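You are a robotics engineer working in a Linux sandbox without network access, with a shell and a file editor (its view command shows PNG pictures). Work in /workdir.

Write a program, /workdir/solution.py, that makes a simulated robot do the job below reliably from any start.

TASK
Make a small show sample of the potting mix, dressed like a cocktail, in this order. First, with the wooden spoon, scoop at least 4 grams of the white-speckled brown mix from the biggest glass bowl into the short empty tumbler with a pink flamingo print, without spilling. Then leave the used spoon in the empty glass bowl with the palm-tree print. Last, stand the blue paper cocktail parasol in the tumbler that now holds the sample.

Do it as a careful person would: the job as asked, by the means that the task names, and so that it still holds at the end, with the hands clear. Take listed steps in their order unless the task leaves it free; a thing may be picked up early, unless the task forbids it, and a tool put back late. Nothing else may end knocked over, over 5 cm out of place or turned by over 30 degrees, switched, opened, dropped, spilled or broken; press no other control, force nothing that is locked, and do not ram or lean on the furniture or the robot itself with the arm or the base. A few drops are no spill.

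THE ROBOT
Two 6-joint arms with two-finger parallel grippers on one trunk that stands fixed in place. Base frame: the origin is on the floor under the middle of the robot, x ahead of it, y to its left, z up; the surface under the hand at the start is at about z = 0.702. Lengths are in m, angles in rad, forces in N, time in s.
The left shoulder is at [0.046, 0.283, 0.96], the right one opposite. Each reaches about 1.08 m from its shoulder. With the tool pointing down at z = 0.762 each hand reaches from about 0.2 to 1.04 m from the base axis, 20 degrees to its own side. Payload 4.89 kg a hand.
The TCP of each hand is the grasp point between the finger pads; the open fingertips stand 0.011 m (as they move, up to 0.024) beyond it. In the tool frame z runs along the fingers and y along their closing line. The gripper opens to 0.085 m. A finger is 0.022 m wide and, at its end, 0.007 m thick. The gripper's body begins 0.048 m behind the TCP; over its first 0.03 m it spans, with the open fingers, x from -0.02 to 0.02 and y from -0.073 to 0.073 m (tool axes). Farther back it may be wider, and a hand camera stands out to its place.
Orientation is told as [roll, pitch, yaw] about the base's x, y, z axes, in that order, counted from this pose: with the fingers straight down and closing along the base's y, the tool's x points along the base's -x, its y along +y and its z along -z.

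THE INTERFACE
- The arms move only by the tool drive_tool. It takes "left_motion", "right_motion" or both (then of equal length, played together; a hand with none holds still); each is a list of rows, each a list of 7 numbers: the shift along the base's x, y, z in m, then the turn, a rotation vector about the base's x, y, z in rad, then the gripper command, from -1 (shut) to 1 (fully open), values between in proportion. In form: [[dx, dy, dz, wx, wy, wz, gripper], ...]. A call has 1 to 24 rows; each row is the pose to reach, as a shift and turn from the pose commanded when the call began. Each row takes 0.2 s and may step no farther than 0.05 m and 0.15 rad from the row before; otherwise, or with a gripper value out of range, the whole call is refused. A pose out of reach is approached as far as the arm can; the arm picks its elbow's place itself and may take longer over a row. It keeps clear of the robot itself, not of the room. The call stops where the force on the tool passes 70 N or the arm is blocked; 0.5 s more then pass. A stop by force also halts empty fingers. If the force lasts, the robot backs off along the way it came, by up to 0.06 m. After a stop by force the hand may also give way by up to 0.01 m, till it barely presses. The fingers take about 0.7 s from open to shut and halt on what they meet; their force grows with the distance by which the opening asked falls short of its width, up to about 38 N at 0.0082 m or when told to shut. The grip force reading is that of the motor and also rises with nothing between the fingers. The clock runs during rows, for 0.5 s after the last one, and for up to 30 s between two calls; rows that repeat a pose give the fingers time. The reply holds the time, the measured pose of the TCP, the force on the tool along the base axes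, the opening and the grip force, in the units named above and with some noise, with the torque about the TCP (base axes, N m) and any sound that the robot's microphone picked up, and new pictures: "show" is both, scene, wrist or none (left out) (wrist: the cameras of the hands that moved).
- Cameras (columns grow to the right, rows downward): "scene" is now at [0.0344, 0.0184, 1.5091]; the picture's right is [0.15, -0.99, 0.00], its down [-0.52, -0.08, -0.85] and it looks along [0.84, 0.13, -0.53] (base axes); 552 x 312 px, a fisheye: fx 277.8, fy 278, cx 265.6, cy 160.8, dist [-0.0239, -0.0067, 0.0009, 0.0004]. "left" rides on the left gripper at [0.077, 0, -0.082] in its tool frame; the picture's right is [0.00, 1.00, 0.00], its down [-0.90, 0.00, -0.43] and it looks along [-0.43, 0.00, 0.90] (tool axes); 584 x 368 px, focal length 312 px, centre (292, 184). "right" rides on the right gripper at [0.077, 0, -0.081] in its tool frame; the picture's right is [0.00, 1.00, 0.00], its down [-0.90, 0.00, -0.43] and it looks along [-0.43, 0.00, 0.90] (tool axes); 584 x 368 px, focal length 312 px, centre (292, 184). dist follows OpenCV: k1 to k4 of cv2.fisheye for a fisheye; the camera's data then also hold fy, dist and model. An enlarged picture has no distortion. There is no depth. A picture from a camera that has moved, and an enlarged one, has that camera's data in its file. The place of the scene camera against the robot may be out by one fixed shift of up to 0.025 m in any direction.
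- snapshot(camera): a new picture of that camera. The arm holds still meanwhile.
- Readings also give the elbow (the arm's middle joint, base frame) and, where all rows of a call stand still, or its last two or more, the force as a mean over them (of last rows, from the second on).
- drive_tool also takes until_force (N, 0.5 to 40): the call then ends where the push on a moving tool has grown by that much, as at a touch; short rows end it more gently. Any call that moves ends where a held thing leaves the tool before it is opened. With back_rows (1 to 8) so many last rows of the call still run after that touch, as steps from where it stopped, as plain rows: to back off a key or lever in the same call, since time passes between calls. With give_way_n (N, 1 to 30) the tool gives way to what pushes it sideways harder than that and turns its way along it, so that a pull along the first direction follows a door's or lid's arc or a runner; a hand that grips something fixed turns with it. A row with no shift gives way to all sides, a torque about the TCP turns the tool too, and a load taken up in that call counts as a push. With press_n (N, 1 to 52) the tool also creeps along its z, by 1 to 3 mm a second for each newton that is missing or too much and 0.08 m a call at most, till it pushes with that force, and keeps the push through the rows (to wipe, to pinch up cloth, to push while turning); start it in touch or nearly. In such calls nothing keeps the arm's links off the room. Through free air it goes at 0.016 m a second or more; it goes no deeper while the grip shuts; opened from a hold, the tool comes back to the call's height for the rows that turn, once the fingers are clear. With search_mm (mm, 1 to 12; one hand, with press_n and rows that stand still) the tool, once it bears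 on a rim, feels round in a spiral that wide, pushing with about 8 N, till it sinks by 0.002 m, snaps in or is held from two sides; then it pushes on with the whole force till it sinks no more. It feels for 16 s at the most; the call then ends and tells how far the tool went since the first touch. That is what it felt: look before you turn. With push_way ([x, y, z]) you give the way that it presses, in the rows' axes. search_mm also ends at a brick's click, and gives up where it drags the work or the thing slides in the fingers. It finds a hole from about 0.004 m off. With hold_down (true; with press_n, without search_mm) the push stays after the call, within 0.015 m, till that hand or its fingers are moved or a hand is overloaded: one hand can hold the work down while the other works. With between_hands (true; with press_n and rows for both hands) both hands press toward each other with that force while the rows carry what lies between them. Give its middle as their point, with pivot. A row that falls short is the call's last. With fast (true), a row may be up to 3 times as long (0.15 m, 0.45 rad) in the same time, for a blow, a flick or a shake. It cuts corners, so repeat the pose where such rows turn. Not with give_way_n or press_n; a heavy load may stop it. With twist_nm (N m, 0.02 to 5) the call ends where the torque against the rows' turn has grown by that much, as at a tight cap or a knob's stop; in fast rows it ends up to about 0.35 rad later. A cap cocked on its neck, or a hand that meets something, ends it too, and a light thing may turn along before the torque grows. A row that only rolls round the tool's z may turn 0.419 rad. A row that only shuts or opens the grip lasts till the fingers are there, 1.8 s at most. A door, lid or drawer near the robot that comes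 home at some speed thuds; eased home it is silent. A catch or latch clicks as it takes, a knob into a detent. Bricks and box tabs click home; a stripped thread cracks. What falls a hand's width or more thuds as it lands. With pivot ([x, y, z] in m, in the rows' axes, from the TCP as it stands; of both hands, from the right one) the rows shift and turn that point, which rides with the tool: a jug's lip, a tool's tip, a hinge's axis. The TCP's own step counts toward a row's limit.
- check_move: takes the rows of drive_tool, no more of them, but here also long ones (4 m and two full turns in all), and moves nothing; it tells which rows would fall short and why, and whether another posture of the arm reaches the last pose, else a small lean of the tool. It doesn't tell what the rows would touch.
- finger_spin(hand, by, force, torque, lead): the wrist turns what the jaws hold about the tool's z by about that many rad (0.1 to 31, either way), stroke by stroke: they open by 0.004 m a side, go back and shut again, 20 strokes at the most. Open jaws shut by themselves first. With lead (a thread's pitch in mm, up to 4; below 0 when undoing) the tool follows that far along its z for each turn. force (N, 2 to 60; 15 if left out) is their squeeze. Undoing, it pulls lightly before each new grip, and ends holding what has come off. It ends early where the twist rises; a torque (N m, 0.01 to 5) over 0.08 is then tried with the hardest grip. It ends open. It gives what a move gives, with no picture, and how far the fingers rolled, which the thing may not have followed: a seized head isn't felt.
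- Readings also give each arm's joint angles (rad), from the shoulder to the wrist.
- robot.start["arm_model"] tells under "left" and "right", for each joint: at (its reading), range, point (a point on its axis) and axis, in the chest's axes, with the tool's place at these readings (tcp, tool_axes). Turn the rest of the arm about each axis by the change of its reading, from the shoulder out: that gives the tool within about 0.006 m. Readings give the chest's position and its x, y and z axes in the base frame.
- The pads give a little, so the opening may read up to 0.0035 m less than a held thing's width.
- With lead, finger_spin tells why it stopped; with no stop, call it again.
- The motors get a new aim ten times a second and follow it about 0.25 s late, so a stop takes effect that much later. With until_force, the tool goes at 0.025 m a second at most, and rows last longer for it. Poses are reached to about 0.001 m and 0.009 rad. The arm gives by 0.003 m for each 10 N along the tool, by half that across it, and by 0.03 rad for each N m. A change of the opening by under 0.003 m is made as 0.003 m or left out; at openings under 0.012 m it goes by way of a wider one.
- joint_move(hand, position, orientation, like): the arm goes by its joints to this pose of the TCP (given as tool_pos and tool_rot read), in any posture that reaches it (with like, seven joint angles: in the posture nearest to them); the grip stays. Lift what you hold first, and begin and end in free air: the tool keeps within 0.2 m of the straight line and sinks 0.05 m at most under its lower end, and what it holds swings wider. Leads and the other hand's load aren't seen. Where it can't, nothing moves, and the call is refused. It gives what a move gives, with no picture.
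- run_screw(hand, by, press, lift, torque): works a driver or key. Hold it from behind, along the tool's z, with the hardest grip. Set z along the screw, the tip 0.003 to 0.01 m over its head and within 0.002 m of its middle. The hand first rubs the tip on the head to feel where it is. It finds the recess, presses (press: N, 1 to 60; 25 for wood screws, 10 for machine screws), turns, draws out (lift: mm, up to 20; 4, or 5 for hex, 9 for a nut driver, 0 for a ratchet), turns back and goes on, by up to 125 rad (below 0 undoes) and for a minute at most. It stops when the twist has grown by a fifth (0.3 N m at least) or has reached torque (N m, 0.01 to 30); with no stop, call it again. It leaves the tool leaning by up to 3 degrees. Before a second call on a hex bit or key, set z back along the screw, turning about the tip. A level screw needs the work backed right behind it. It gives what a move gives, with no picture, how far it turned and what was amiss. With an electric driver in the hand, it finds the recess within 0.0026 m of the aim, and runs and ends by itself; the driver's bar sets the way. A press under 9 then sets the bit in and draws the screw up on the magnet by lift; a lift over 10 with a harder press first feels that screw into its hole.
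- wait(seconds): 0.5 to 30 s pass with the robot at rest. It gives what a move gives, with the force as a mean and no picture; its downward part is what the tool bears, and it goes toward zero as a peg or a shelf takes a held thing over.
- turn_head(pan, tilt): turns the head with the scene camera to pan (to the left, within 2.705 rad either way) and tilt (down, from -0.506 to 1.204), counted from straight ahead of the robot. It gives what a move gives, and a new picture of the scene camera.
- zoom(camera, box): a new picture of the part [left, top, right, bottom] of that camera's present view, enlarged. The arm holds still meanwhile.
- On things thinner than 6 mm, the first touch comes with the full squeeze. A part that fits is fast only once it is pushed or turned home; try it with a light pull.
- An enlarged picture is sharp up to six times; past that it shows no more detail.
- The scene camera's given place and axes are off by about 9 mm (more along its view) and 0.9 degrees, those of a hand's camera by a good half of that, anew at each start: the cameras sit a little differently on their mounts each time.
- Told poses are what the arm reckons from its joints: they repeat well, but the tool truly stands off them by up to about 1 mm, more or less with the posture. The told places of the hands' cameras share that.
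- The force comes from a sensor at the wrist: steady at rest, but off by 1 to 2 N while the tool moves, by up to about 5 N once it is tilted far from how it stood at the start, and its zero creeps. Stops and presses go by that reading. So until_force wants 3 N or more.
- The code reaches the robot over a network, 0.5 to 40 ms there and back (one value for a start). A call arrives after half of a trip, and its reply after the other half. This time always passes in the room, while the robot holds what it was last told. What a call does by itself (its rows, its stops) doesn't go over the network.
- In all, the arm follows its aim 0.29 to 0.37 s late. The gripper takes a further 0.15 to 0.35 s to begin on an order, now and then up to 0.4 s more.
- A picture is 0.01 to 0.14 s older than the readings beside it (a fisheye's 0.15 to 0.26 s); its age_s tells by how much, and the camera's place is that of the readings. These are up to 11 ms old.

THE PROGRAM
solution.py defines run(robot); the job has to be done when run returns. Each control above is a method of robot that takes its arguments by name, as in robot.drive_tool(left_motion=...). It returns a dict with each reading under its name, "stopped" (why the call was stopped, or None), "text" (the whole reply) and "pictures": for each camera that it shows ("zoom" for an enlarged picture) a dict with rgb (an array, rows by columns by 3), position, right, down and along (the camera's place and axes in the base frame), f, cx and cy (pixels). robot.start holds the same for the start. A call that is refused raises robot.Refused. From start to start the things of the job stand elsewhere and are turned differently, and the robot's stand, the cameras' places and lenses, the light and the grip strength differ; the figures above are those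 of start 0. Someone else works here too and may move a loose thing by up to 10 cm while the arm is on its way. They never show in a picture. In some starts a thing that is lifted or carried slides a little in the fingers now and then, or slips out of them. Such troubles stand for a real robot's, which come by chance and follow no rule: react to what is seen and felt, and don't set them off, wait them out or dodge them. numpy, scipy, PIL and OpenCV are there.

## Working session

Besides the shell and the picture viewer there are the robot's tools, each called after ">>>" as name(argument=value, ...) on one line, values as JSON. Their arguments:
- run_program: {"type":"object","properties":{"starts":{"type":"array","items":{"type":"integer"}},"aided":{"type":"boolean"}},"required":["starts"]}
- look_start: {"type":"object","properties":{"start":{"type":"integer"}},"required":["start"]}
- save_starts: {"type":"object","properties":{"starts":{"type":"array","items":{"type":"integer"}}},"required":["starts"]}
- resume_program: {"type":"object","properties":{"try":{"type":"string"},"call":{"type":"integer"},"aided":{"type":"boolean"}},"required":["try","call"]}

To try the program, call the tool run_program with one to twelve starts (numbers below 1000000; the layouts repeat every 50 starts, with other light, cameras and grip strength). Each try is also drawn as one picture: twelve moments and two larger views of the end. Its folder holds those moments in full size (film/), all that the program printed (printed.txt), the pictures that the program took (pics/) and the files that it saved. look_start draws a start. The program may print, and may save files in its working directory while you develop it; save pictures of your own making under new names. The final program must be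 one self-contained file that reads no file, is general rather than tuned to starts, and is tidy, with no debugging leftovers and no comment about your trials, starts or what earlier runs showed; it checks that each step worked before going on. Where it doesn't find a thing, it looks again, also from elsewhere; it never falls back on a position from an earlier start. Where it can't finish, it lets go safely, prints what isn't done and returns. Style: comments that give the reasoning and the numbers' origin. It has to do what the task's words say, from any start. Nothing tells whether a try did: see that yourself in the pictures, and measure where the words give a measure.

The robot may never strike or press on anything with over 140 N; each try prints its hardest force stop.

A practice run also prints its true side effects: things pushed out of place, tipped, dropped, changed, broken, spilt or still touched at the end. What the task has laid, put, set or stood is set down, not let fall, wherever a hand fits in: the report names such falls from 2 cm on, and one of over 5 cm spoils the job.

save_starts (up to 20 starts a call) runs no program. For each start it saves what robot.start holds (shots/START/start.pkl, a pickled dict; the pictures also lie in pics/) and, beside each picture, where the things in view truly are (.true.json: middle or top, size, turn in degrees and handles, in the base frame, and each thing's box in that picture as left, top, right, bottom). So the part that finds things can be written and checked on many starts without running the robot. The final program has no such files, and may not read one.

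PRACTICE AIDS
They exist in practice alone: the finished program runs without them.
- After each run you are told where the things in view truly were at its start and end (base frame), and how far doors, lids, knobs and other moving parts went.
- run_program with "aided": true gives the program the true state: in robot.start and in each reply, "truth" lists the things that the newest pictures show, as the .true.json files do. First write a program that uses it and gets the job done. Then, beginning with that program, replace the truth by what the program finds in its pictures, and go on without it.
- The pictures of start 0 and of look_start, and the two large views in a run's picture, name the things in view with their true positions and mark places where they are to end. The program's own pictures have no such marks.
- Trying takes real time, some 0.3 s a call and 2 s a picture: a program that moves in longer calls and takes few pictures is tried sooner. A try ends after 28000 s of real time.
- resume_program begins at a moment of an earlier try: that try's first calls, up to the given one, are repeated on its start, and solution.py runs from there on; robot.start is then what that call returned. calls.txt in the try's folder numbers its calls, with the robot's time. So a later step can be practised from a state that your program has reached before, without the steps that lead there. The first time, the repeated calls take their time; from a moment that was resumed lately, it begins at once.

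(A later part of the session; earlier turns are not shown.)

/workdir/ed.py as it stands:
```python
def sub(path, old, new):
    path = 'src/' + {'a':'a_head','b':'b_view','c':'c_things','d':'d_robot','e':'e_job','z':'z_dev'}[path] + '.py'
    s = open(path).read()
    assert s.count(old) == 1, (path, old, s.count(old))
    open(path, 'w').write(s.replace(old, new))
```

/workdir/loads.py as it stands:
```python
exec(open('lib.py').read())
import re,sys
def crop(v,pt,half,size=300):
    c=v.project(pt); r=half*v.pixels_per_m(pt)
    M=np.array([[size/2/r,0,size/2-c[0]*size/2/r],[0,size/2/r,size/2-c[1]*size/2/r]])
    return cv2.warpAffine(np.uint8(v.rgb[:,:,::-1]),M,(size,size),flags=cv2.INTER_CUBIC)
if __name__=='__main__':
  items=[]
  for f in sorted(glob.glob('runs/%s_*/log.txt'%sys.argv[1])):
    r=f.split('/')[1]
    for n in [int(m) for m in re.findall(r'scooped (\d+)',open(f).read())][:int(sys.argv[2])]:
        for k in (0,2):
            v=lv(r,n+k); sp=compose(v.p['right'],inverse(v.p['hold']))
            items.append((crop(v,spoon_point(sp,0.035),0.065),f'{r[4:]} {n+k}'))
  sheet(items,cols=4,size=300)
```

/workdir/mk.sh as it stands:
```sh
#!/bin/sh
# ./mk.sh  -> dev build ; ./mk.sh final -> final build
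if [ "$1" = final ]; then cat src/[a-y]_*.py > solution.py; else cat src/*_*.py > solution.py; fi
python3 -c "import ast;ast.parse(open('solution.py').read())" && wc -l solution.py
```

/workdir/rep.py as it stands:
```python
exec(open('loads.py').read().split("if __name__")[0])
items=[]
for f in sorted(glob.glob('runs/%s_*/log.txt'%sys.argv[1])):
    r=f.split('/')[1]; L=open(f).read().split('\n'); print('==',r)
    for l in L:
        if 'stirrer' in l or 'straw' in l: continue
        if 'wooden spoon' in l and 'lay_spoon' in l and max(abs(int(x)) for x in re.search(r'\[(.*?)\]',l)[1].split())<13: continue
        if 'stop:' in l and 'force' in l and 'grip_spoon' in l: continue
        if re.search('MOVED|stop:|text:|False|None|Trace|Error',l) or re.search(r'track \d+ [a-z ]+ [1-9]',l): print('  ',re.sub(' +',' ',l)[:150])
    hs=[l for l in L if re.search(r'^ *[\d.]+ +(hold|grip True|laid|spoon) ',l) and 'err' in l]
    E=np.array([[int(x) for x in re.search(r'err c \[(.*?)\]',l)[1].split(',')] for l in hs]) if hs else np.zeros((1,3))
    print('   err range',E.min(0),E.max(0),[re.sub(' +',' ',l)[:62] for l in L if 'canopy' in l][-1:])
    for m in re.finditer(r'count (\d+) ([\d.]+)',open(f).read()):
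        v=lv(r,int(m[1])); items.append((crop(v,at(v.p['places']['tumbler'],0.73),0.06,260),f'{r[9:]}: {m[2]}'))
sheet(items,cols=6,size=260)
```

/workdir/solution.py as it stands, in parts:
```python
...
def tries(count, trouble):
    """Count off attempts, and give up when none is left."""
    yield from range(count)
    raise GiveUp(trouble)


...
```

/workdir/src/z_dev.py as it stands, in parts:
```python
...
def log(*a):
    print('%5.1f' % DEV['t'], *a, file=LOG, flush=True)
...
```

>>> run_program(starts=[377,378,379,400,401,402,403,404,405,406,407,408], aided=true)

```text
start 377: the program ran to its end; ended at 417 s after 553 calls; force stops 0; side effects: none; picture: runs/099_start377/film.png
truly, at the start (base frame, m): wooden spoon middle [0.595, -0.115, 0.71], turned 88.0 degrees; big palm-print bowl middle [1.013, -0.02, 0.758], turned -95.0 degrees; flamingo tumbler middle [0.488, 0.017, 0.745], turned 149.0 degrees; medium palm-print bowl middle [0.725, -0.125, 0.742], turned -85.0 degrees; paper cocktail parasol middle [0.971, 0.169, 0.83], turned -85.0 degrees; potted climbing plant middle [0.84, -0.32, 0.815], turned -90.0 degrees; small nursery pot middle [0.645, -0.37, 0.744], turned -90.0 degrees; kitchen scale middle [0.685, -0.575, 0.711], turned -90.0 degrees; flour scoop middle [0.615, 0.18, 0.723], turned -86.0 degrees; plain glass tumbler middle [0.665, 0.375, 0.745], turned -20.0 degrees; kitchen scale tare button middle [0.599, -0.63, 0.721], slid to -0.0 (shut 0.0, open 0.002); small flamingo bowl middle [0.76, 0.245, 0.738], turned -35.0 degrees
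truly, at the end (base frame, m): wooden spoon middle [0.651, -0.148, 0.789], turned 18.0 degrees; big palm-print bowl middle [1.013, -0.02, 0.758], turned -95.0 degrees; flamingo tumbler middle [0.488, 0.017, 0.745], turned 149.0 degrees; medium palm-print bowl middle [0.725, -0.125, 0.742], turned -85.0 degrees; paper cocktail parasol middle [0.467, 0.005, 0.76], turned -86.0 degrees
truly, parts that move: kitchen scale tare button slides from 0 (shut) to 2 (open) mm: -0 at the start, -0 to -0 on the way, -0 at the end; left table drawer slides from 0 (shut) to 300 (open) mm: 0 at the start, 0 to 0 on the way, 0 at the end; right table drawer slides from 0 (shut) to 300 (open) mm: 0 at the start, 0 to 0 on the way, 0 at the end; pull-out reading board slides from 0 (shut) to 150 (open) mm: 150 at the start, 150 to 150 on the way, 150 at the end
count 9.7
count 18.4
Done.

start 378: the program ran to its end; ended at 443 s after 560 calls; force stops 0; side effects: none; picture: runs/099_start378/film.png
truly, at the start (base frame, m): wooden spoon middle [0.545, -0.115, 0.71], turned 88.0 degrees; big palm-print bowl middle [0.9, -0.056, 0.758], turned -90.0 degrees; flamingo tumbler middle [0.321, -0.037, 0.745], turned 145.0 degrees; medium palm-print bowl middle [0.675, -0.125, 0.742], turned -85.0 degrees; paper cocktail parasol middle [0.921, 0.169, 0.83], turned -85.0 degrees; plain glass tumbler middle [0.615, 0.375, 0.745], turned -20.0 degrees; small flamingo bowl middle [0.71, 0.245, 0.738], turned -35.0 degrees; flour scoop middle [0.565, 0.18, 0.723], turned -86.0 degrees; palm-print tumbler middle [0.74, 0.385, 0.745], turned 0.0 degrees; small palm-print bowl middle [0.725, 0.075, 0.738], turned -70.0 degrees; small nursery pot middle [0.595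, -0.37, 0.744], turned -90.0 degrees; potted climbing plant middle [0.79, -0.32, 0.815], turned -90.0 degrees; potted tradescantia middle [0.909, 0.308, 0.863], turned -90.0 degrees; tall flamingo glass middle [0.929, 0.17, 0.782], turned -90.0 degrees
truly, at the end (base frame, m): wooden spoon middle [0.581, -0.199, 0.789], turned 15.0 degrees; big palm-print bowl middle [0.9, -0.056, 0.758], turned -90.0 degrees; flamingo tumbler middle [0.321, -0.037, 0.745], turned 145.0 degrees; medium palm-print bowl middle [0.657, -0.182, 0.742], turned -86.0 degrees; paper cocktail parasol middle [0.3, -0.051, 0.76], turned 60.0 degrees; small nursery pot middle [0.595, -0.37, 0.744], turned -90.0 degrees; plain glass tumbler middle [0.615, 0.375, 0.745], turned -20.0 degrees
truly, parts that move: kitchen scale tare button slides from 0 (shut) to 2 (open) mm: -0 at the start, -0 to -0 on the way, -0 at the end; left table drawer slides from 0 (shut) to 300 (open) mm: 0 at the start, 0 to 0 on the way, 0 at the end; right table drawer slides from 0 (shut) to 300 (open) mm: 0 at the start, 0 to 0 on the way, 0 at the end; pull-out reading board slides from 0 (shut) to 150 (open) mm: 150 at the start, 150 to 150 on the way, 150 at the end
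count 0.0
count 12.3
Done.

start 379: the program ran to its end; ended at 336 s after 437 calls; force stops 0; side effects: none; picture: runs/099_start379/film.png
truly, at the start (base frame, m): wooden spoon middle [0.493, -0.104, 0.71], turned 110.0 degrees; big palm-print bowl middle [0.9, -0.005, 0.758], turned -90.0 degrees; flamingo tumbler middle [0.305, 0.066, 0.745], turned -140.0 degrees; medium palm-print bowl middle [0.675, -0.075, 0.742], turned -85.0 degrees; paper cocktail parasol middle [0.921, 0.22, 0.83], turned -85.0 degrees; small nursery pot middle [0.595, -0.32, 0.744], turned -90.0 degrees; flour scoop middle [0.565, 0.23, 0.723], turned -86.0 degrees; small flamingo bowl middle [0.71, 0.295, 0.738], turned -35.0 degrees; potted climbing plant middle [0.79, -0.27, 0.815], turned -90.0 degrees; plain glass tumbler middle [0.615, 0.425, 0.745], turned -20.0 degrees; small palm-print bowl middle [0.725, 0.125, 0.738], turned -70.0 degrees; palm-print tumbler middle [0.74, 0.435, 0.745], turned 0.0 degrees; flamingo stirrer middle [0.938, 0.229, 0.808], turned -89.0 degrees
truly, at the end (base frame, m): wooden spoon middle [0.603, -0.107, 0.789], turned 23.0 degrees; big palm-print bowl middle [0.9, -0.005, 0.758], turned -90.0 degrees; flamingo tumbler middle [0.305, 0.066, 0.745], turned -140.0 degrees; medium palm-print bowl middle [0.675, -0.075, 0.742], turned -85.0 degrees; paper cocktail parasol middle [0.282, 0.053, 0.76], turned -67.0 degrees; plain glass tumbler middle [0.615, 0.425, 0.745], turned -20.0 degrees; small nursery pot middle [0.595, -0.32, 0.744], turned -90.0 degrees; kitchen scale tare button middle [0.549, -0.58, 0.721], slid to -0.0 (shut 0.0, open 0.002)
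truly, parts that move: kitchen scale tare button slides from 0 (shut) to 2 (open) mm: -0 at the start, -0 to -0 on the way, -0 at the end; left table drawer slides from 0 (shut) to 300 (open) mm: 0 at the start, 0 to 0 on the way, 0 at the end; right table drawer slides from 0 (shut) to 300 (open) mm: 0 at the start, 0 to 0 on the way, 0 at the end; pull-out reading board slides from 0 (shut) to 150 (open) mm: 150 at the start, 150 to 150 on the way, 150 at the end
count 15.0
Done.

start 400: the program ran to its end; ended at 293 s after 369 calls; force stops 0; side effects: none; picture: runs/099_start400/film.png
truly, at the start (base frame, m): wooden spoon middle [0.545, -0.165, 0.71], turned 88.0 degrees; big palm-print bowl middle [0.9, -0.106, 0.758], turned -90.0 degrees; flamingo tumbler middle [0.387, -0.022, 0.745], turned 75.0 degrees; medium palm-print bowl middle [0.675, -0.175, 0.742], turned -85.0 degrees; paper cocktail parasol middle [0.921, 0.119, 0.83], turned -85.0 degrees; potted climbing plant middle [0.79, -0.37, 0.815], turned -90.0 degrees; small nursery pot middle [0.595, -0.42, 0.744], turned -90.0 degrees; flour scoop middle [0.565, 0.13, 0.723], turned -86.0 degrees; small flamingo bowl middle [0.71, 0.195, 0.738], turned -35.0 degrees; plain glass tumbler middle [0.615, 0.325, 0.745], turned -20.0 degrees; small palm-print bowl middle [0.725, 0.025, 0.738], turned -70.0 degrees; palm-print tumbler middle [0.74, 0.335, 0.745], turned 0.0 degrees
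truly, at the end (base frame, m): wooden spoon middle [0.599, -0.194, 0.789], turned 15.0 degrees; big palm-print bowl middle [0.9, -0.106, 0.758], turned -90.0 degrees; flamingo tumbler middle [0.387, -0.022, 0.745], turned 75.0 degrees; medium palm-print bowl middle [0.675, -0.175, 0.742], turned -85.0 degrees; paper cocktail parasol middle [0.366, -0.036, 0.76], turned -84.0 degrees; small nursery pot middle [0.595, -0.42, 0.744], turned -90.0 degrees
truly, parts that move: left table drawer slides from 0 (shut) to 300 (open) mm: 0 at the start, 0 to 0 on the way, 0 at the end; right table drawer slides from 0 (shut) to 300 (open) mm: 0 at the start, 0 to 0 on the way, 0 at the end; pull-out reading board slides from 0 (shut) to 150 (open) mm: 150 at the start, 150 to 150 on the way, 150 at the end
count 0.0
count 13.0
Done.

start 401: the program ran to its end; ended at 252 s after 313 calls; force stops 0; side effects: none; picture: runs/099_start401/film.png
truly, at the start (base frame, m): wooden spoon middle [0.545, -0.115, 0.71], turned 88.0 degrees; big palm-print bowl middle [0.9, -0.056, 0.758], turned -90.0 degrees; flamingo tumbler middle [0.391, 0.049, 0.745], turned -131.0 degrees; medium palm-print bowl middle [0.675, -0.125, 0.742], turned -85.0 degrees; paper cocktail parasol middle [0.921, 0.169, 0.83], turned -85.0 degrees; plain glass tumbler middle [0.615, 0.375, 0.745], turned -20.0 degrees; small flamingo bowl middle [0.71, 0.245, 0.738], turned -35.0 degrees; flour scoop middle [0.565, 0.18, 0.723], turned -86.0 degrees; palm-print tumbler middle [0.74, 0.385, 0.745], turned 0.0 degrees; small nursery pot middle [0.595, -0.37, 0.744], turned -90.0 degrees; potted climbing plant middle [0.79, -0.32, 0.815], turned -90.0 degrees; small palm-print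 bowl middle [0.725, 0.075, 0.738], turned -70.0 degrees; potted tradescantia middle [0.909, 0.308, 0.863], turned -90.0 degrees
truly, at the end (base frame, m): wooden spoon middle [0.601, -0.149, 0.789], turned 19.0 degrees; big palm-print bowl middle [0.9, -0.056, 0.758], turned -90.0 degrees; flamingo tumbler middle [0.391, 0.049, 0.745], turned -131.0 degrees; medium palm-print bowl middle [0.675, -0.125, 0.742], turned -85.0 degrees; paper cocktail parasol middle [0.369, 0.035, 0.76], turned -87.0 degrees; small nursery pot middle [0.595, -0.37, 0.744], turned -90.0 degrees; plain glass tumbler middle [0.615, 0.375, 0.745], turned -20.0 degrees
truly, parts that move: kitchen scale tare button slides from 0 (shut) to 2 (open) mm: -0 at the start, -0 to -0 on the way, -0 at the end; left table drawer slides from 0 (shut) to 300 (open) mm: 0 at the start, 0 to 0 on the way, 0 at the end; right table drawer slides from 0 (shut) to 300 (open) mm: 0 at the start, 0 to 0 on the way, 0 at the end; pull-out reading board slides from 0 (shut) to 150 (open) mm: 150 at the start, 150 to 150 on the way, 150 at the end
count 14.5
Done.

start 402: the program ran to its end; ended at 497 s after 605 calls; force stops 0; side effects: none; picture: runs/099_start402/film.png
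truly, at the start (base frame, m): wooden spoon middle [0.595, -0.165, 0.71], turned 88.0 degrees; big palm-print bowl middle [0.95, -0.106, 0.758], turned -90.0 degrees; flamingo tumbler middle [0.448, 0.01, 0.745], turned -57.0 degrees; medium palm-print bowl middle [0.725, -0.175, 0.742], turned -85.0 degrees; paper cocktail parasol middle [0.971, 0.119, 0.83], turned -85.0 degrees; small nursery pot middle [0.645, -0.42, 0.744], turned -90.0 degrees; potted climbing plant middle [0.84, -0.37, 0.815], turned -90.0 degrees; flour scoop middle [0.615, 0.13, 0.723], turned -86.0 degrees; plain glass tumbler middle [0.665, 0.325, 0.745], turned -20.0 degrees; small flamingo bowl middle [0.76, 0.195, 0.738], turned -35.0 degrees; small palm-print bowl middle [0.775, 0.025, 0.738], turned -70.0 degrees; palm-print tumbler middle [0.79, 0.335, 0.745], turned 0.0 degrees; left table drawer middle [0.505, 0.007, 0.597], slid to 0.0 (shut 0.0, open 0.3); kitchen scale middle [0.685, -0.625, 0.711], turned -90.0 degrees
truly, at the end (base frame, m): wooden spoon middle [0.649, -0.191, 0.789], turned 14.0 degrees; big palm-print bowl middle [0.95, -0.106, 0.758], turned -90.0 degrees; flamingo tumbler middle [0.448, 0.01, 0.745], turned -57.0 degrees; medium palm-print bowl middle [0.725, -0.175, 0.742], turned -85.0 degrees; paper cocktail parasol middle [0.427, -0.003, 0.76], turned -87.0 degrees
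truly, parts that move: left table drawer slides from 0 (shut) to 300 (open) mm: 0 at the start, 0 to 0 on the way, 0 at the end; right table drawer slides from 0 (shut) to 300 (open) mm: 0 at the start, 0 to 0 on the way, 0 at the end; pull-out reading board slides from 0 (shut) to 150 (open) mm: 150 at the start, 150 to 150 on the way, 150 at the end
count 0.1
count 0.1
count 0.1
count 10.8
count 15.3
Done.

start 403: the program ran to its end; ended at 371 s after 430 calls; force stops 0; side effects: none; picture: runs/099_start403/film.png
truly, at the start (base frame, m): wooden spoon middle [0.421, -0.089, 0.71], turned 93.0 degrees; big palm-print bowl middle [0.85, -0.106, 0.758], turned -90.0 degrees; flamingo tumbler middle [0.283, -0.039, 0.745], turned -2.0 degrees; medium palm-print bowl middle [0.625, -0.175, 0.742], turned -85.0 degrees; paper cocktail parasol middle [0.871, 0.119, 0.83], turned -85.0 degrees; potted climbing plant middle [0.74, -0.37, 0.815], turned -90.0 degrees; small nursery pot middle [0.545, -0.42, 0.744], turned -90.0 degrees; small flamingo bowl middle [0.66, 0.195, 0.738], turned -35.0 degrees; flamingo tumbler middle [0.929, -0.26, 0.745], turned -90.0 degrees; plain glass tumbler middle [0.565, 0.325, 0.745], turned -20.0 degrees; palm-print tumbler middle [0.69, 0.335, 0.745], turned 0.0 degrees; flour scoop middle [0.515, 0.13, 0.723], turned -86.0 degrees; flamingo stirrer middle [0.888, 0.129, 0.808], turned -89.0 degrees; spotted paper straw middle [0.892, 0.115, 0.825], turned -88.0 degrees; kitchen scale middle [0.585, -0.625, 0.711], turned -90.0 degrees; small palm-print bowl middle [0.675, 0.025, 0.738], turned -70.0 degrees
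truly, at the end (base frame, m): wooden spoon middle [0.55, -0.197, 0.789], turned 15.0 degrees; big palm-print bowl middle [0.85, -0.106, 0.758], turned -90.0 degrees; flamingo tumbler middle [0.283, -0.039, 0.745], turned -2.0 degrees; medium palm-print bowl middle [0.625, -0.175, 0.742], turned -85.0 degrees; paper cocktail parasol middle [0.264, -0.053, 0.759], turned -84.0 degrees; small nursery pot middle [0.545, -0.42, 0.744], turned -90.0 degrees; plain glass tumbler middle [0.565, 0.325, 0.745], turned -20.0 degrees
truly, parts that move: left table drawer slides from 0 (shut) to 300 (open) mm: 0 at the start, 0 to 0 on the way, 0 at the end; pull-out reading board slides from 0 (shut) to 150 (open) mm: 150 at the start, 150 to 150 on the way, 150 at the end
count 11.9
count 16.5
Done.

start 404: the program ran to its end; ended at 428 s after 522 calls; force stops 0; side effects: none; picture: runs/099_start404/film.png
truly, at the start (base frame, m): wooden spoon middle [0.595, -0.115, 0.71], turned 88.0 degrees; big palm-print bowl middle [0.95, -0.056, 0.758], turned -90.0 degrees; flamingo tumbler middle [0.426, 0.004, 0.745], turned -168.0 degrees; medium palm-print bowl middle [0.725, -0.125, 0.742], turned -85.0 degrees; paper cocktail parasol middle [0.971, 0.169, 0.83], turned -85.0 degrees; plain glass tumbler middle [0.665, 0.375, 0.745], turned -20.0 degrees; small flamingo bowl middle [0.76, 0.245, 0.738], turned -35.0 degrees; flour scoop middle [0.615, 0.18, 0.723], turned -86.0 degrees; palm-print tumbler middle [0.79, 0.385, 0.745], turned 0.0 degrees; small nursery pot middle [0.645, -0.37, 0.744], turned -90.0 degrees; small palm-print bowl middle [0.775, 0.075, 0.738], turned -70.0 degrees; potted climbing plant middle [0.84, -0.32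, 0.815], turned -90.0 degrees; potted tradescantia middle [0.959, 0.308, 0.863], turned -90.0 degrees
truly, at the end (base frame, m): wooden spoon middle [0.651, -0.151, 0.789], turned 18.0 degrees; big palm-print bowl middle [0.95, -0.056, 0.758], turned -90.0 degrees; flamingo tumbler middle [0.426, 0.004, 0.745], turned -168.0 degrees; medium palm-print bowl middle [0.725, -0.125, 0.742], turned -85.0 degrees; paper cocktail parasol middle [0.405, -0.009, 0.76], turned -84.0 degrees
truly, parts that move: left table drawer slides from 0 (shut) to 300 (open) mm: 0 at the start, 0 to 0 on the way, 0 at the end; right table drawer slides from 0 (shut) to 300 (open) mm: 0 at the start, 0 to 0 on the way, 0 at the end; pull-out reading board slides from 0 (shut) to 150 (open) mm: 150 at the start, 150 to 150 on the way, 150 at the end
count 0.0
count 11.6
count 21.6
Done.

start 405: the program ran to its end; ended at 373 s after 450 calls; force stops 0; side effects: none; picture: runs/099_start405/film.png
truly, at the start (base frame, m): wooden spoon middle [0.545, -0.115, 0.71], turned 88.0 degrees; big palm-print bowl middle [0.9, -0.056, 0.758], turned -90.0 degrees; flamingo tumbler middle [0.413, -0.037, 0.745], turned -17.0 degrees; medium palm-print bowl middle [0.675, -0.125, 0.742], turned -85.0 degrees; paper cocktail parasol middle [0.921, 0.169, 0.83], turned -85.0 degrees; small nursery pot middle [0.595, -0.37, 0.744], turned -90.0 degrees; potted climbing plant middle [0.79, -0.32, 0.815], turned -90.0 degrees; flour scoop middle [0.565, 0.18, 0.723], turned -86.0 degrees; plain glass tumbler middle [0.615, 0.375, 0.745], turned -20.0 degrees; small flamingo bowl middle [0.71, 0.245, 0.738], turned -35.0 degrees; small palm-print bowl middle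 [0.725, 0.075, 0.738], turned -70.0 degrees; palm-print tumbler middle [0.74, 0.385, 0.745], turned 0.0 degrees; kitchen scale middle [0.635, -0.575, 0.711], turned -90.0 degrees
truly, at the end (base frame, m): wooden spoon middle [0.602, -0.15, 0.789], turned 19.0 degrees; big palm-print bowl middle [0.9, -0.056, 0.758], turned -90.0 degrees; flamingo tumbler middle [0.413, -0.037, 0.745], turned -17.0 degrees; medium palm-print bowl middle [0.675, -0.125, 0.742], turned -85.0 degrees; paper cocktail parasol middle [0.391, -0.051, 0.76], turned 92.0 degrees; small nursery pot middle [0.595, -0.37, 0.744], turned -90.0 degrees; plain glass tumbler middle [0.615, 0.375, 0.745], turned -20.0 degrees
truly, parts that move: kitchen scale tare button slides from 0 (shut) to 2 (open) mm: -0 at the start, -0 to -0 on the way, -0 at the end; left table drawer slides from 0 (shut) to 300 (open) mm: 0 at the start, 0 to 0 on the way, 0 at the end; right table drawer slides from 0 (shut) to 300 (open) mm: 0 at the start, 0 to 0 on the way, 0 at the end; pull-out reading board slides from 0 (shut) to 150 (open) mm: 150 at the start, 150 to 150 on the way, 150 at the end
count 14.9
Done.

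start 406: the program ran to its end; ended at 289 s after 382 calls; force stops 0; side effects: none; picture: runs/099_start406/film.png
truly, at the start (base frame, m): wooden spoon middle [0.595, -0.065, 0.71], turned 88.0 degrees; big palm-print bowl middle [0.95, -0.006, 0.758], turned -90.0 degrees; flamingo tumbler middle [0.491, 0.088, 0.745], turned -26.0 degrees; medium palm-print bowl middle [0.725, -0.075, 0.742], turned -85.0 degrees; paper cocktail parasol middle [0.971, 0.219, 0.83], turned -85.0 degrees; small nursery pot middle [0.645, -0.32, 0.744], turned -90.0 degrees; potted climbing plant middle [0.84, -0.27, 0.815], turned -90.0 degrees; flour scoop middle [0.615, 0.23, 0.723], turned -86.0 degrees; plain glass tumbler middle [0.665, 0.425, 0.745], turned -20.0 degrees; small flamingo bowl middle [0.76, 0.295, 0.738], turned -35.0 degrees
truly, at the end (base frame, m): wooden spoon middle [0.653, -0.105, 0.789], turned 22.0 degrees; big palm-print bowl middle [0.95, -0.006, 0.758], turned -90.0 degrees; flamingo tumbler middle [0.491, 0.088, 0.745], turned -26.0 degrees; medium palm-print bowl middle [0.725, -0.075, 0.742], turned -85.0 degrees; paper cocktail parasol middle [0.469, 0.076, 0.76], turned -87.0 degrees
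truly, parts that move: left table drawer slides from 0 (shut) to 300 (open) mm: 0 at the start, 0 to 0 on the way, 0 at the end; right table drawer slides from 0 (shut) to 300 (open) mm: 0 at the start, 0 to 0 on the way, 0 at the end; pull-out reading board slides from 0 (shut) to 150 (open) mm: 150 at the start, 150 to 150 on the way, 150 at the end
count 0.1
count 12.1
Done.

start 407: the program ran to its end; ended at 415 s after 504 calls; force stops 0; side effects: none; picture: runs/099_start407/film.png
truly, at the start (base frame, m): wooden spoon middle [0.569, -0.176, 0.71], turned -88.0 degrees; big palm-print bowl middle [0.95, -0.106, 0.758], turned -90.0 degrees; flamingo tumbler middle [0.384, -0.041, 0.745], turned -170.0 degrees; medium palm-print bowl middle [0.725, -0.175, 0.742], turned -85.0 degrees; paper cocktail parasol middle [0.971, 0.119, 0.83], turned -85.0 degrees; small nursery pot middle [0.645, -0.42, 0.744], turned -90.0 degrees; flour scoop middle [0.615, 0.13, 0.723], turned -86.0 degrees; potted climbing plant middle [0.84, -0.37, 0.815], turned -90.0 degrees; small flamingo bowl middle [0.76, 0.195, 0.738], turned -35.0 degrees; small palm-print bowl middle [0.775, 0.025, 0.738], turned -70.0 degrees; plain glass tumbler middle [0.665, 0.325, 0.745], turned -20.0 degrees
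truly, at the end (base frame, m): wooden spoon middle [0.65, -0.195, 0.789], turned 14.0 degrees; big palm-print bowl middle [0.95, -0.106, 0.758], turned -90.0 degrees; flamingo tumbler middle [0.384, -0.041, 0.745], turned -170.0 degrees; medium palm-print bowl middle [0.725, -0.175, 0.742], turned -85.0 degrees; paper cocktail parasol middle [0.396, -0.062, 0.76], turned -81.0 degrees
truly, parts that move: left table drawer slides from 0 (shut) to 300 (open) mm: 0 at the start, 0 to 0 on the way, 0 at the end; pull-out reading board slides from 0 (shut) to 150 (open) mm: 150 at the start, 150 to 150 on the way, 150 at the end
count 11.6
count 15.1
Done.

start 408: the program ran to its end; ended at 277 s after 349 calls; force stops 0; side effects: none; picture: runs/099_start408/film.png
truly, at the start (base frame, m): wooden spoon middle [0.505, -0.204, 0.71], turned -83.0 degrees; big palm-print bowl middle [0.9, -0.105, 0.758], turned -90.0 degrees; flamingo tumbler middle [0.387, -0.084, 0.745], turned 21.0 degrees; medium palm-print bowl middle [0.675, -0.175, 0.742], turned -85.0 degrees; paper cocktail parasol middle [0.921, 0.12, 0.83], turned -85.0 degrees; small nursery pot middle [0.595, -0.42, 0.744], turned -90.0 degrees; flour scoop middle [0.565, 0.13, 0.723], turned -86.0 degrees; plain glass tumbler middle [0.615, 0.325, 0.745], turned -20.0 degrees; small flamingo bowl middle [0.71, 0.195, 0.738], turned -35.0 degrees; potted climbing plant middle [0.79, -0.37, 0.815], turned -90.0 degrees; small palm-print bowl middle [0.725, 0.025, 0.738], turned -70.0 degrees; palm-print tumbler middle [0.74, 0.335, 0.745], turned 0.0 degrees; kitchen scale middle [0.635, -0.625, 0.711], turned -90.0 degrees; kitchen scale tare button middle [0.549,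 -0.68, 0.721], slid to -0.0 (shut 0.0, open 0.002)
truly, at the end (base frame, m): wooden spoon middle [0.601, -0.194, 0.789], turned 15.0 degrees; big palm-print bowl middle [0.9, -0.105, 0.758], turned -90.0 degrees; flamingo tumbler middle [0.387, -0.084, 0.745], turned 21.0 degrees; medium palm-print bowl middle [0.675, -0.175, 0.742], turned -85.0 degrees; paper cocktail parasol middle [0.366, -0.098, 0.76], turned -88.0 degrees; small nursery pot middle [0.595, -0.42, 0.744], turned -90.0 degrees
truly, parts that move: kitchen scale tare button slides from 0 (shut) to 2 (open) mm: -0 at the start, -0 to -0 on the way, -0 at the end; left table drawer slides from 0 (shut) to 300 (open) mm: 0 at the start, 0 to 0 on the way, 0 at the end; right table drawer slides from 0 (shut) to 300 (open) mm: 0 at the start, 0 to 0 on the way, 0 at the end; pull-out reading board slides from 0 (shut) to 150 (open) mm: 150 at the start, 150 to 150 on the way, 150 at the end
count 15.2
Done.
```

```bash
cd /workdir && python3 rep.py 099 | grep -v 'None q\|force .*lay_spoon\|force stand_parasol>set_parasol\|thud\|err range' | cut -c1-130
```

```text
== 099_start377
   341.4 * MOVED paper cocktail parasol [ 8 7 -5] tilt 27 stand_parasol>set_parasol
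   360.3 parasol taken False 0.0199 
   378.9 parasol taken False 0.0199 
== 099_start378
    47.1 * MOVED medium palm-print bowl [-18 -57 0] tilt 0 fill_tumbler>take_spoon_to_work>carry_spoon>grip_spoon>close_in
    47.1 track 12 empty bowl 58 q 0.39 [-1 3]
    47.1 still 12 False
    48.2 grip False [-250 18] 0.0 [0 0] -0.0 0.028
    88.3 stop: stopped in row 2 (right hand): the force fill_tumbler>take_spoon_to_work>carry_spoon
   123.2 stop: stopped in row 7 (right hand): the held fill_tumbler>take_spoon_to_work>carry_spoon
   341.2 stop: stopped in row 8 (left hand): the held t stand_parasol>set_parasol>close_in
   366.4 * MOVED small flamingo bowl [ 0 -4 3] tilt 4 stand_parasol>take_parasol
   366.4 stop: stopped in row 2 (left hand): the force stand_parasol>take_parasol
   368.5 * MOVED small flamingo bowl [ 1 0 -1] tilt 3 stand_parasol>take_parasol
   371.0 * MOVED small flamingo bowl [ 0 1 -2] tilt 0 stand_parasol>take_parasol
   371.0 easiest 1 None
   371.0 parasol set -150.0 False
   382.1 stop: stopped in row 6 (left hand): the force stand_parasol>lay_parasol
   383.9 * MOVED paper cocktail parasol [ 3 5 -6] tilt 70 stand_parasol>lay_parasol
== 099_start379
   223.6 stop: stopped in row 14 (left hand): the held stand_parasol>take_parasol
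   248.0 stop: stopped in row 2 (left hand): the force stand_parasol>take_parasol>close_in
   249.0 parasol taken False 0.0204 
   272.9 easiest 1 None
   272.9 parasol set -150.0 False
   283.6 stop: stopped in row 6 (left hand): the force stand_parasol>lay_parasol
   285.4 * MOVED paper cocktail parasol [ 8 6 -14] tilt 70 stand_parasol>lay_parasol
== 099_start400
    56.2 stop: stopped in row 6 (right hand): the held fill_tumbler>take_spoon_to_work>carry_spoon
== 099_start401
== 099_start402
    57.6 stop: stopped in row 7 (right hand): the held fill_tumbler>take_spoon_to_work>carry_spoon
   101.3 stop: stopped in row 9 (right hand): the held fill_tumbler>take_spoon_to_work>carry_spoon
   144.6 stop: stopped in row 7 (right hand): the held fill_tumbler>take_spoon_to_work>carry_spoon
   179.4 * MOVED wooden spoon [-49 22 0] tilt 6 fill_tumbler>take_spoon_to_work>carry_spoon>grip_spoon>close_in
   179.4 still 50 False
   179.4 * MOVED wooden spoon [-28 12 0] tilt 13 fill_tumbler>take_spoon_to_work>carry_spoon>grip_spoon>close_in
   181.3 grip False [-230 18] 0.0 [0 0] -0.0 0.0284
== 099_start403
    50.4 * MOVED wooden spoon [ 1 57 0] tilt 0 fill_tumbler>take_spoon_to_work>carry_spoon>grip_spoon>close_in
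    51.6 * MOVED wooden spoon [ 0 19 0] tilt 0 fill_tumbler>take_spoon_to_work>carry_spoon>grip_spoon>close_in
    51.6 still 14 False
    53.5 grip False [-220 18] 0.0 [0 0] -0.0 0.0283
== 099_start404
    58.9 stop: stopped in row 7 (right hand): the held fill_tumbler>take_spoon_to_work>carry_spoon
   372.2 parasol taken False 0.02 
   387.4 parasol taken False 0.02 
== 099_start405
   232.6 stop: stopped in row 7 (left hand): the held t stand_parasol>set_parasol>close_in
   253.4 * MOVED paper cocktail parasol [ 0 -5 -1] tilt 155 stand_parasol>take_parasol>close_in
   267.9 easiest 1 None
   267.9 parasol set -150.0 False
   281.5 * MOVED paper cocktail parasol [ 2 2 -5] tilt 70 stand_parasol>lay_parasol
   316.5 stop: stopped in row 9 (left hand): the held t stand_parasol>take_parasol
== 099_start406
    56.8 stop: stopped in row 5 (right hand): the held fill_tumbler>take_spoon_to_work>carry_spoon
== 099_start407
   340.2 stop: stopped in row 2 (left hand): the held t stand_parasol>set_parasol>close_in
   378.1 stop: stopped in row 2 (left hand): the held t stand_parasol>set_parasol
== 099_start408
    51.2 grip False [-220 18] 0.0 [0 0] -0.0 0.0275
```

View /workdir/view/a.png

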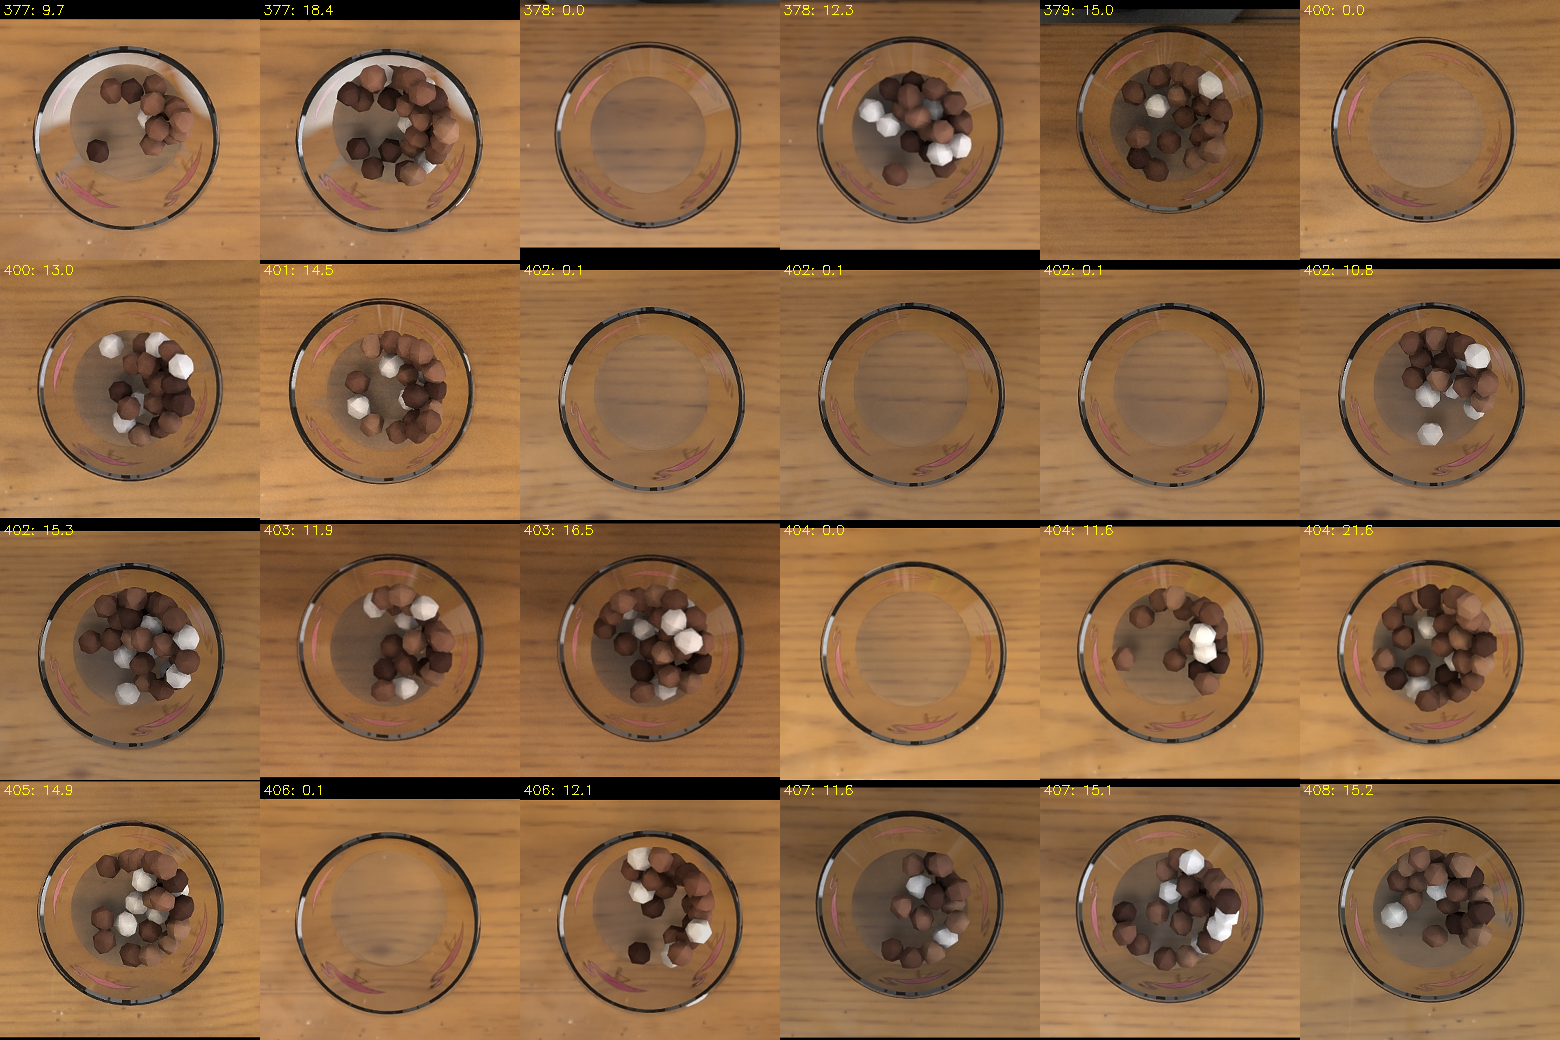

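```bash
cd /workdir && for s in 400 401 402 404 405 406 378; do echo == $s; grep -E "grip True|held|thud" runs/099_start$s/log.txt | grep -v stand_parasol | head -7 | cut -c1-130; done; cat > t49.py <<'EOF'
import glob,re,numpy as np
rows=[]
for f in sorted(glob.glob('runs/0[89]*_*/log.txt')):
    L=open(f).read().split('\n')
    for i,l in enumerate(L):
        m=re.search(r'grip True \[ *(-?\d+) +(-?\d+)\] (\S+) .*\] \S+ ([\d.]+) err c \[(.*?)\] h \[(.*?)\]',l)
        if m:
            nxt=[x for x in L[i+1:] if re.search('laid|held|grip |scooped',x)]
            if not nxt: continue
            rows.append((f.split('/')[1],int(m[1]),int(m[2]),float(m[3]),float(m[4]),'held' in nxt[0], 'carry' in nxt[0], float(l.split()[0])))
import collections
c=collections.defaultdict(lambda:[0,0])
for r in rows:
    k=(r[2]>=16, round(r[3]), round(r[1],-1)) ; c[k][0]+=1; c[k][1]+=r[5]
for k in sorted(c): print(k,c[k])
EOF
python3 t49.py
```

```text
== 400
 53.6 grip True [-250   18] 0.0 [-250   18] 0.0 0.0123 err c [-2, 0, -2] h [-2, 0, -2]
 56.2    stop: stopped in row 6 (right hand): the held  fill_tumbler>take_spoon_to_work>carry_spoon
 97.0 grip True [-240   18] 0.0 [-240   18] 0.0 0.0123 err c [-2, -1, -1] h [-1, 0, 0]
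131.7 grip True [-145    6] 36.0 [-145    6] 36.0 0.0112 err c [1, -1, -1] h [2, -1, 0]
225.8 grip True [-220   10] 0.0 [-220   10] 0.0 0.0123 err c [-2, 0, 1] h [-1, -1, 3]
== 401
 56.7 grip True [-250   18] 0.0 [-250   18] 0.0 0.0124 err c [-3, 1, -2] h [-2, 1, -2]
 92.7 grip True [-145    6] 36.0 [-145    6] 36.0 0.0108 err c [-1, 0, 2] h [0, 1, 3]
184.9 grip True [-220   10] 0.0 [-220   10] 0.0 0.0119 err c [-3, 0, 2] h [-3, 1, 3]
== 402
 54.7 grip True [-250   18] 0.0 [-250   18] 0.0 0.0122 err c [-1, -1, -1] h [0, -1, -2]
 57.6    stop: stopped in row 7 (right hand): the held  fill_tumbler>take_spoon_to_work>carry_spoon
 98.1 grip True [-240   18] 0.0 [-240   18] 0.0 0.0122 err c [-1, 0, -1] h [-1, 0, -1]
101.3    stop: stopped in row 9 (right hand): the held  fill_tumbler>take_spoon_to_work>carry_spoon
141.7 grip True [-220   18] 0.0 [-220   18] 0.0 0.0122 err c [-1, -1, -1] h [0, -1, -1]
144.6    stop: stopped in row 7 (right hand): the held  fill_tumbler>take_spoon_to_work>carry_spoon
209.6 grip True [-230   18] 0.0 [-230   18] 0.0 0.0122 err c [-1, 0, -1] h [-1, 0, -1]
== 404
 56.0 grip True [-250   18] 0.0 [-250   18] 0.0 0.0123 err c [3, -1, -2] h [3, 0, -2]
 58.9    stop: stopped in row 7 (right hand): the held  fill_tumbler>take_spoon_to_work>carry_spoon
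100.5 grip True [-250   18] 0.0 [-250   18] 0.0 0.0123 err c [2, 0, -2] h [3, 0, -2]
135.8 grip True [-145    6] 36.0 [-145    6] 36.0 0.0108 err c [1, 0, 2] h [1, 0, 3]
231.3 grip True [-145    6] 36.0 [-145    6] 36.0 0.0108 err c [2, -1, 2] h [3, -1, 3]
328.1 grip True [-222   10] 10.0 [-222   10] 10.0 0.0123 err c [0, -1, 2] h [1, -1, 2]
== 405
 56.0 grip True [-250   18] 0.0 [-250   18] 0.0 0.0125 err c [0, 0, -2] h [0, 0, -2]
 92.1 grip True [-145    6] 36.0 [-145    6] 36.0 0.0112 err c [0, 0, 1] h [1, 0, 1]
185.2 grip True [-220   10] 0.0 [-220   10] 0.0 0.0122 err c [-1, -1, 1] h [0, 0, 2]
== 406
 54.2 grip True [-243   20] 10.0 [-243   20] 10.0 0.0124 err c [-1, 0, -2] h [-1, 0, -2]
 56.8    stop: stopped in row 5 (right hand): the held  fill_tumbler>take_spoon_to_work>carry_spoon
 96.8 grip True [-243   20] 10.0 [-243   20] 10.0 0.0124 err c [-2, 0, -2] h [-1, 0, -2]
131.3 grip True [-145    6] 36.0 [-145    6] 36.0 0.0108 err c [-1, -1, 2] h [0, -1, 3]
223.6 grip True [-222   10] 10.0 [-222   10] 10.0 0.0124 err c [-2, -2, 2] h [-1, -1, 3]
== 378
 76.8 grip True [-100   18] 0.0 [-100   18] 0.0 0.0107 err c [-2, 0, -2] h [-2, 1, -2]
120.2 grip True [-220   18] 0.0 [-220   18] 0.0 0.0125 err c [-2, 0, -2] h [-1, 0, -2]
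123.2    stop: stopped in row 7 (right hand): the held  fill_tumbler>take_spoon_to_work>carry_spoon
163.7 grip True [-220   18] 0.0 [-220   18] 0.0 0.0125 err c [-2, 0, -2] h [-1, 0, -2]
198.4 grip True [-145    6] 36.0 [-145    6] 36.0 0.0107 err c [-2, -1, 2] h [-1, 0, 3]
293.6 grip True [-220   10] 0.0 [-220   10] 0.0 0.012 err c [0, 0, 0] h [0, 0, 1]
(False, 0, -240) [1, 0]
(False, 0, -230) [3, 0]
(False, 0, -220) [39, 0]
(False, 10, -230) [1, 0]
(False, 10, -220) [12, 0]
(False, 20, -240) [2, 0]
(False, 20, -220) [1, 0]
(False, 30, -220) [1, 0]
(False, 36, -140) [70, 0]
(False, 44, -230) [5, 0]
(True, -20, -110) [1, 0]
(True, 0, -250) [41, 4]
(True, 0, -240) [2, 1]
(True, 0, -230) [2, 0]
(True, 0, -220) [18, 4]
(True, 0, -180) [1, 0]
(True, 0, -110) [1, 0]
(True, 0, -100) [1, 0]
(True, 10, -240) [3, 1]
(True, 20, -230) [3, 0]
```

```bash
cd /workdir && for s in 400 402 404 406 378 401 405; do echo == $s; grep -A2 -E "grip True \[-2[0-9]+ +(18|20)\]" runs/099_start$s/log.txt | grep -E "hold|held" | cut -c1-110; done; ls runs/099_start402 | grep -v pkl; grep -n "5[4-9]\.[0-9]" runs/099_start402/calls.txt | head -8 | cut -c1-300
```

```text
== 400
 56.2    stop: stopped in row 6 (right hand): the held  fill_tumbler>take_spoon_to_work>carry_spoon
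100.5   hold 28 [-240   18] 0.1 q 0.39 err c [-2, -1, -2] h [-2, 0, -1]
108.3   hold 29 [-240   18] 0.6 q 0.38 err c [-2, 0, -1] h [-1, 0, -1]
== 402
 57.6    stop: stopped in row 7 (right hand): the held  fill_tumbler>take_spoon_to_work>carry_spoon
101.3    stop: stopped in row 9 (right hand): the held  fill_tumbler>take_spoon_to_work>carry_spoon
144.6    stop: stopped in row 7 (right hand): the held  fill_tumbler>take_spoon_to_work>carry_spoon
213.2   hold 59 [-230   18] 0.4 q 0.35 err c [-1, 0, -1] h [-1, 0, -1]
221.0   hold 60 [-231   18] 2.8 q 0.32 err c [-1, -1, -1] h [0, -1, 0]
== 404
 58.9    stop: stopped in row 7 (right hand): the held  fill_tumbler>take_spoon_to_work>carry_spoon
104.1   hold 28 [-251   18] 0.1 q 0.38 err c [1, -1, -3] h [2, 0, -2]
112.0   hold 29 [-253   18] 5.5 q 0.30 err c [2, 0, -1] h [2, 0, 0]
== 406
 56.8    stop: stopped in row 5 (right hand): the held  fill_tumbler>take_spoon_to_work>carry_spoon
100.3   hold 28 [-243   20] 10.1 q 0.45 err c [0, 0, -1] h [0, 0, -1]
107.7   hold 29 [-243   20] 10.2 q 0.38 err c [0, 0, -1] h [0, 0, -2]
== 378
123.2    stop: stopped in row 7 (right hand): the held  fill_tumbler>take_spoon_to_work>carry_spoon
167.2   hold 42 [-219   18] -0.1 q 0.30 err c [-1, 0, -2] h [-1, 0, -1]
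174.3   hold 43 [-219   18] -0.1 q 0.34 err c [0, 0, -3] h [0, 0, -2]
== 401
 60.5   hold 16 [-250   18] 0.6 q 0.34 err c [-3, 0, -1] h [-2, 1, -1]
 68.4   hold 17 [-248   18] 0.1 q 0.28 err c [-2, 1, -1] h [-1, 1, -1]
== 405
 59.7   hold 16 [-251   18] 0.6 q 0.33 err c [-2, -1, 0] h [-1, 0, 0]
 67.6   hold 17 [-251   18] 0.1 q 0.30 err c [-2, -1, -2] h [-1, 1, -1]
calls.txt
film
film.png
log.txt
pics
printed.txt
solution.py
88:88 54.7 s drive_tool
89:89 54.7 s check_move
90:90 55.8 s drive_tool
91:91 55.8 s check_move
92:92 57.6 s drive_tool
93:93 57.6 s check_move
94:94 57.7 s check_move
211:211 156.5 s drive_tool
```

```bash
cd /workdir && cat > p4.py <<'EOF'
from ed import sub
sub('e', '''tries(6, "too little mix has reached the tumbler")''', '''tries(10, "too little mix has reached the tumbler")''')
EOF
python3 p4.py; rm -rf src_bak15; cp -r src src_bak15; ./mk.sh final; python3 -m pyflakes solution.py 2>&1 | head; grep -nE "print\(|open\(|pickle|truth|start[0-9]|\btrial|\brun [0-9]|DEV|TODO|robot\.start" solution.py; awk 'length>112' solution.py | wc -l; python3 - <<'EOF'
import ast,re
s=open('solution.py').read(); t=ast.parse(s)
names=[n.name for n in ast.walk(t) if isinstance(n,(ast.FunctionDef,ast.ClassDef))]+[x.id for n in t.body if isinstance(n,ast.Assign) for tg in n.targets for x in ast.walk(tg) if isinstance(x,ast.Name)]
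print('unused:',[n for n in set(names) if len(re.findall(r'\b%s\b'%n,s))<2])
EOF
grep -n -B3 -A1 "^# -----" solution.py | head -60; tail -3 solution.py
```

```text
1541 solution.py
python3.13: No module named pyflakes
720:        self.lens = robot.start["pictures"][side]
728:        self.note(robot.start)
1538:            print(f"Stopped: {trouble}. Not done:", "; ".join(name for name, _ in steps[count:]))
1541:    print("Done.")
0
unused: ['run']
67-    """The held thing has left the fingers."""
68-
69-
70:# ---------------------------------------------------------------- geometry
71-
--
150-    return best, float(scores[pick])
151-
152-
153:# ---------------------------------------------------------------- pictures
154-
--
316-    return (Rotation.from_rotvec(fit.x[:3]).as_matrix(), fit.x[3:]), np.abs(fit.fun).max() < 3.5
317-
318-
319:# ---------------------------------------------------------------- glassware
320-
--
362-    return share * (2 * TUMBLER.floor / GRAIN) ** 2
363-
364-
365:# ---------------------------------------------------------------- spoon
366-
--
490-    return spoon_hold(best[0], best[1], depth), quality
491-
492-
493:# ---------------------------------------------------------------- parasol
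494-
--
625-        turn = Rotation.from_rotvec(share * more * unit([-y, x + 1e-9, 0])) * turn_of(pose)
626-        way.append(np.r_[pivot + turn.apply(drawn * UP), turn.as_euler("ZYX")])
627-    return way
628:# ---------------------------------------------------------------- the robot
629-
--
898-                      (turn_of(poses[1:]) * turn_of(poses[:-1]).inv()).magnitude() / 0.15)
899-
900-
901:# ---------------------------------------------------------------- the job
902-
            job.let_go()
            return
    print("Done.")
```

```bash
cd /workdir && printf '\n\n' >> src/c_things.py && ./mk.sh final && sed -n 625,632p solution.py; grep -l "wait(" ex*.py | head; grep -rn -i "mass\|gram\|weigh" ex*.py t*.py 2>/dev/null | grep -v "weighs\|weight in\|weight /" | head -10; ls runs | head -30 | tr '\n' ' '; python3 - <<'EOF'
import json,glob
f=glob.glob('/workdir/shots/*/pics/*scene*.true.json')+glob.glob('/workdir/shots/*/*.true.json')
d=json.load(open(f[0])); print(f[0]); print(str(d)[:1500])
EOF
```

```text
1543 solution.py
        turn = Rotation.from_rotvec(share * more * unit([-y, x + 1e-9, 0])) * turn_of(pose)
        way.append(np.r_[pivot + turn.apply(drawn * UP), turn.as_euler("ZYX")])
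    return way


# ---------------------------------------------------------------- the robot

def gripper_shell():
ex7.py
exp_h.py
exp_jam.py
exp_probe.py
exp_rec.py
002_start1 003_start0 004_start0 005_start3 006_start3 007_start0 008_start1 009_start1 010_start1 011_start1 012_start2 012_start6 012_start7 012_start8 013_start8 014_start10 014_start3 014_start4 014_start5 014_start8 014_start9 015_start4 016_start1 016_start5 016_start7 016_start8 016_start9 017_start3 018_start2 019_start111 /workdir/shots/3/pics/000_scene.true.json
{'time_s': 0.0, 'things': [{'name': 'wooden spoon', 'centre': [0.421, -0.089, 0.71], 'size': [0.299, 0.048, 0.016], 'yaw': 93.0, 'tilt': 0, 'foot_top_z': [0.702, 0.718], 'handles': [[0.424, -0.148, 0.708]], 'box': [268, 135, 363, 149]}, {'name': 'big palm-print bowl', 'centre': [0.85, -0.106, 0.758], 'size': [0.227, 0.227, 0.113], 'yaw': -90.0, 'tilt': 0, 'foot_top_z': [0.702, 0.815], 'box': [292, 13, 354, 65]}, {'name': 'flamingo tumbler', 'centre': [0.283, -0.039, 0.745], 'size': [0.073, 0.071, 0.085], 'yaw': -2.0, 'tilt': 0, 'foot_top_z': [0.702, 0.787], 'box': [288, 161, 316, 194]}, {'name': 'medium palm-print bowl', 'centre': [0.625, -0.175, 0.742], 'size': [0.17, 0.17, 0.081], 'yaw': -85.0, 'tilt': 0, 'foot_top_z': [0.702, 0.783], 'box': [319, 62, 371, 108]}, {'name': 'paper cocktail parasol', 'centre': [0.871, 0.119, 0.83], 'size': [0.067, 0.067, 0.1], 'yaw': -85.0, 'tilt': 28, 'foot_top_z': [0.77, 0.891], 'box': [253, 8, 272, 25]}, {'name': 'small flamingo bowl', 'centre': [0.66, 0.195, 0.738], 'size': [0.144, 0.144, 0.073], 'yaw': -35.0, 'tilt': 0, 'foot_top_z': [0.702, 0.775], 'box': [214, 53, 257, 91]}, {'name': 'palm-print tumbler', 'centre': [0.69, 0.335, 0.745], 'size': [0.073, 0.071, 0.085], 'yaw': 0.0, 'tilt': 0, 'foot_top_z':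 [0.702, 0.787], 'box': [186, 51, 211, 81]}, {'name': 'plain glass tumbler', 'centre': [0.565, 0.325, 0.745], 'size': [0.073, 0.071, 0.085], 'yaw': -20.0, 'tilt': 0, 'foot_top_z': [0.702, 0.787], 'box': [180, 77, 206, 108]}, {'name': 'fla
```

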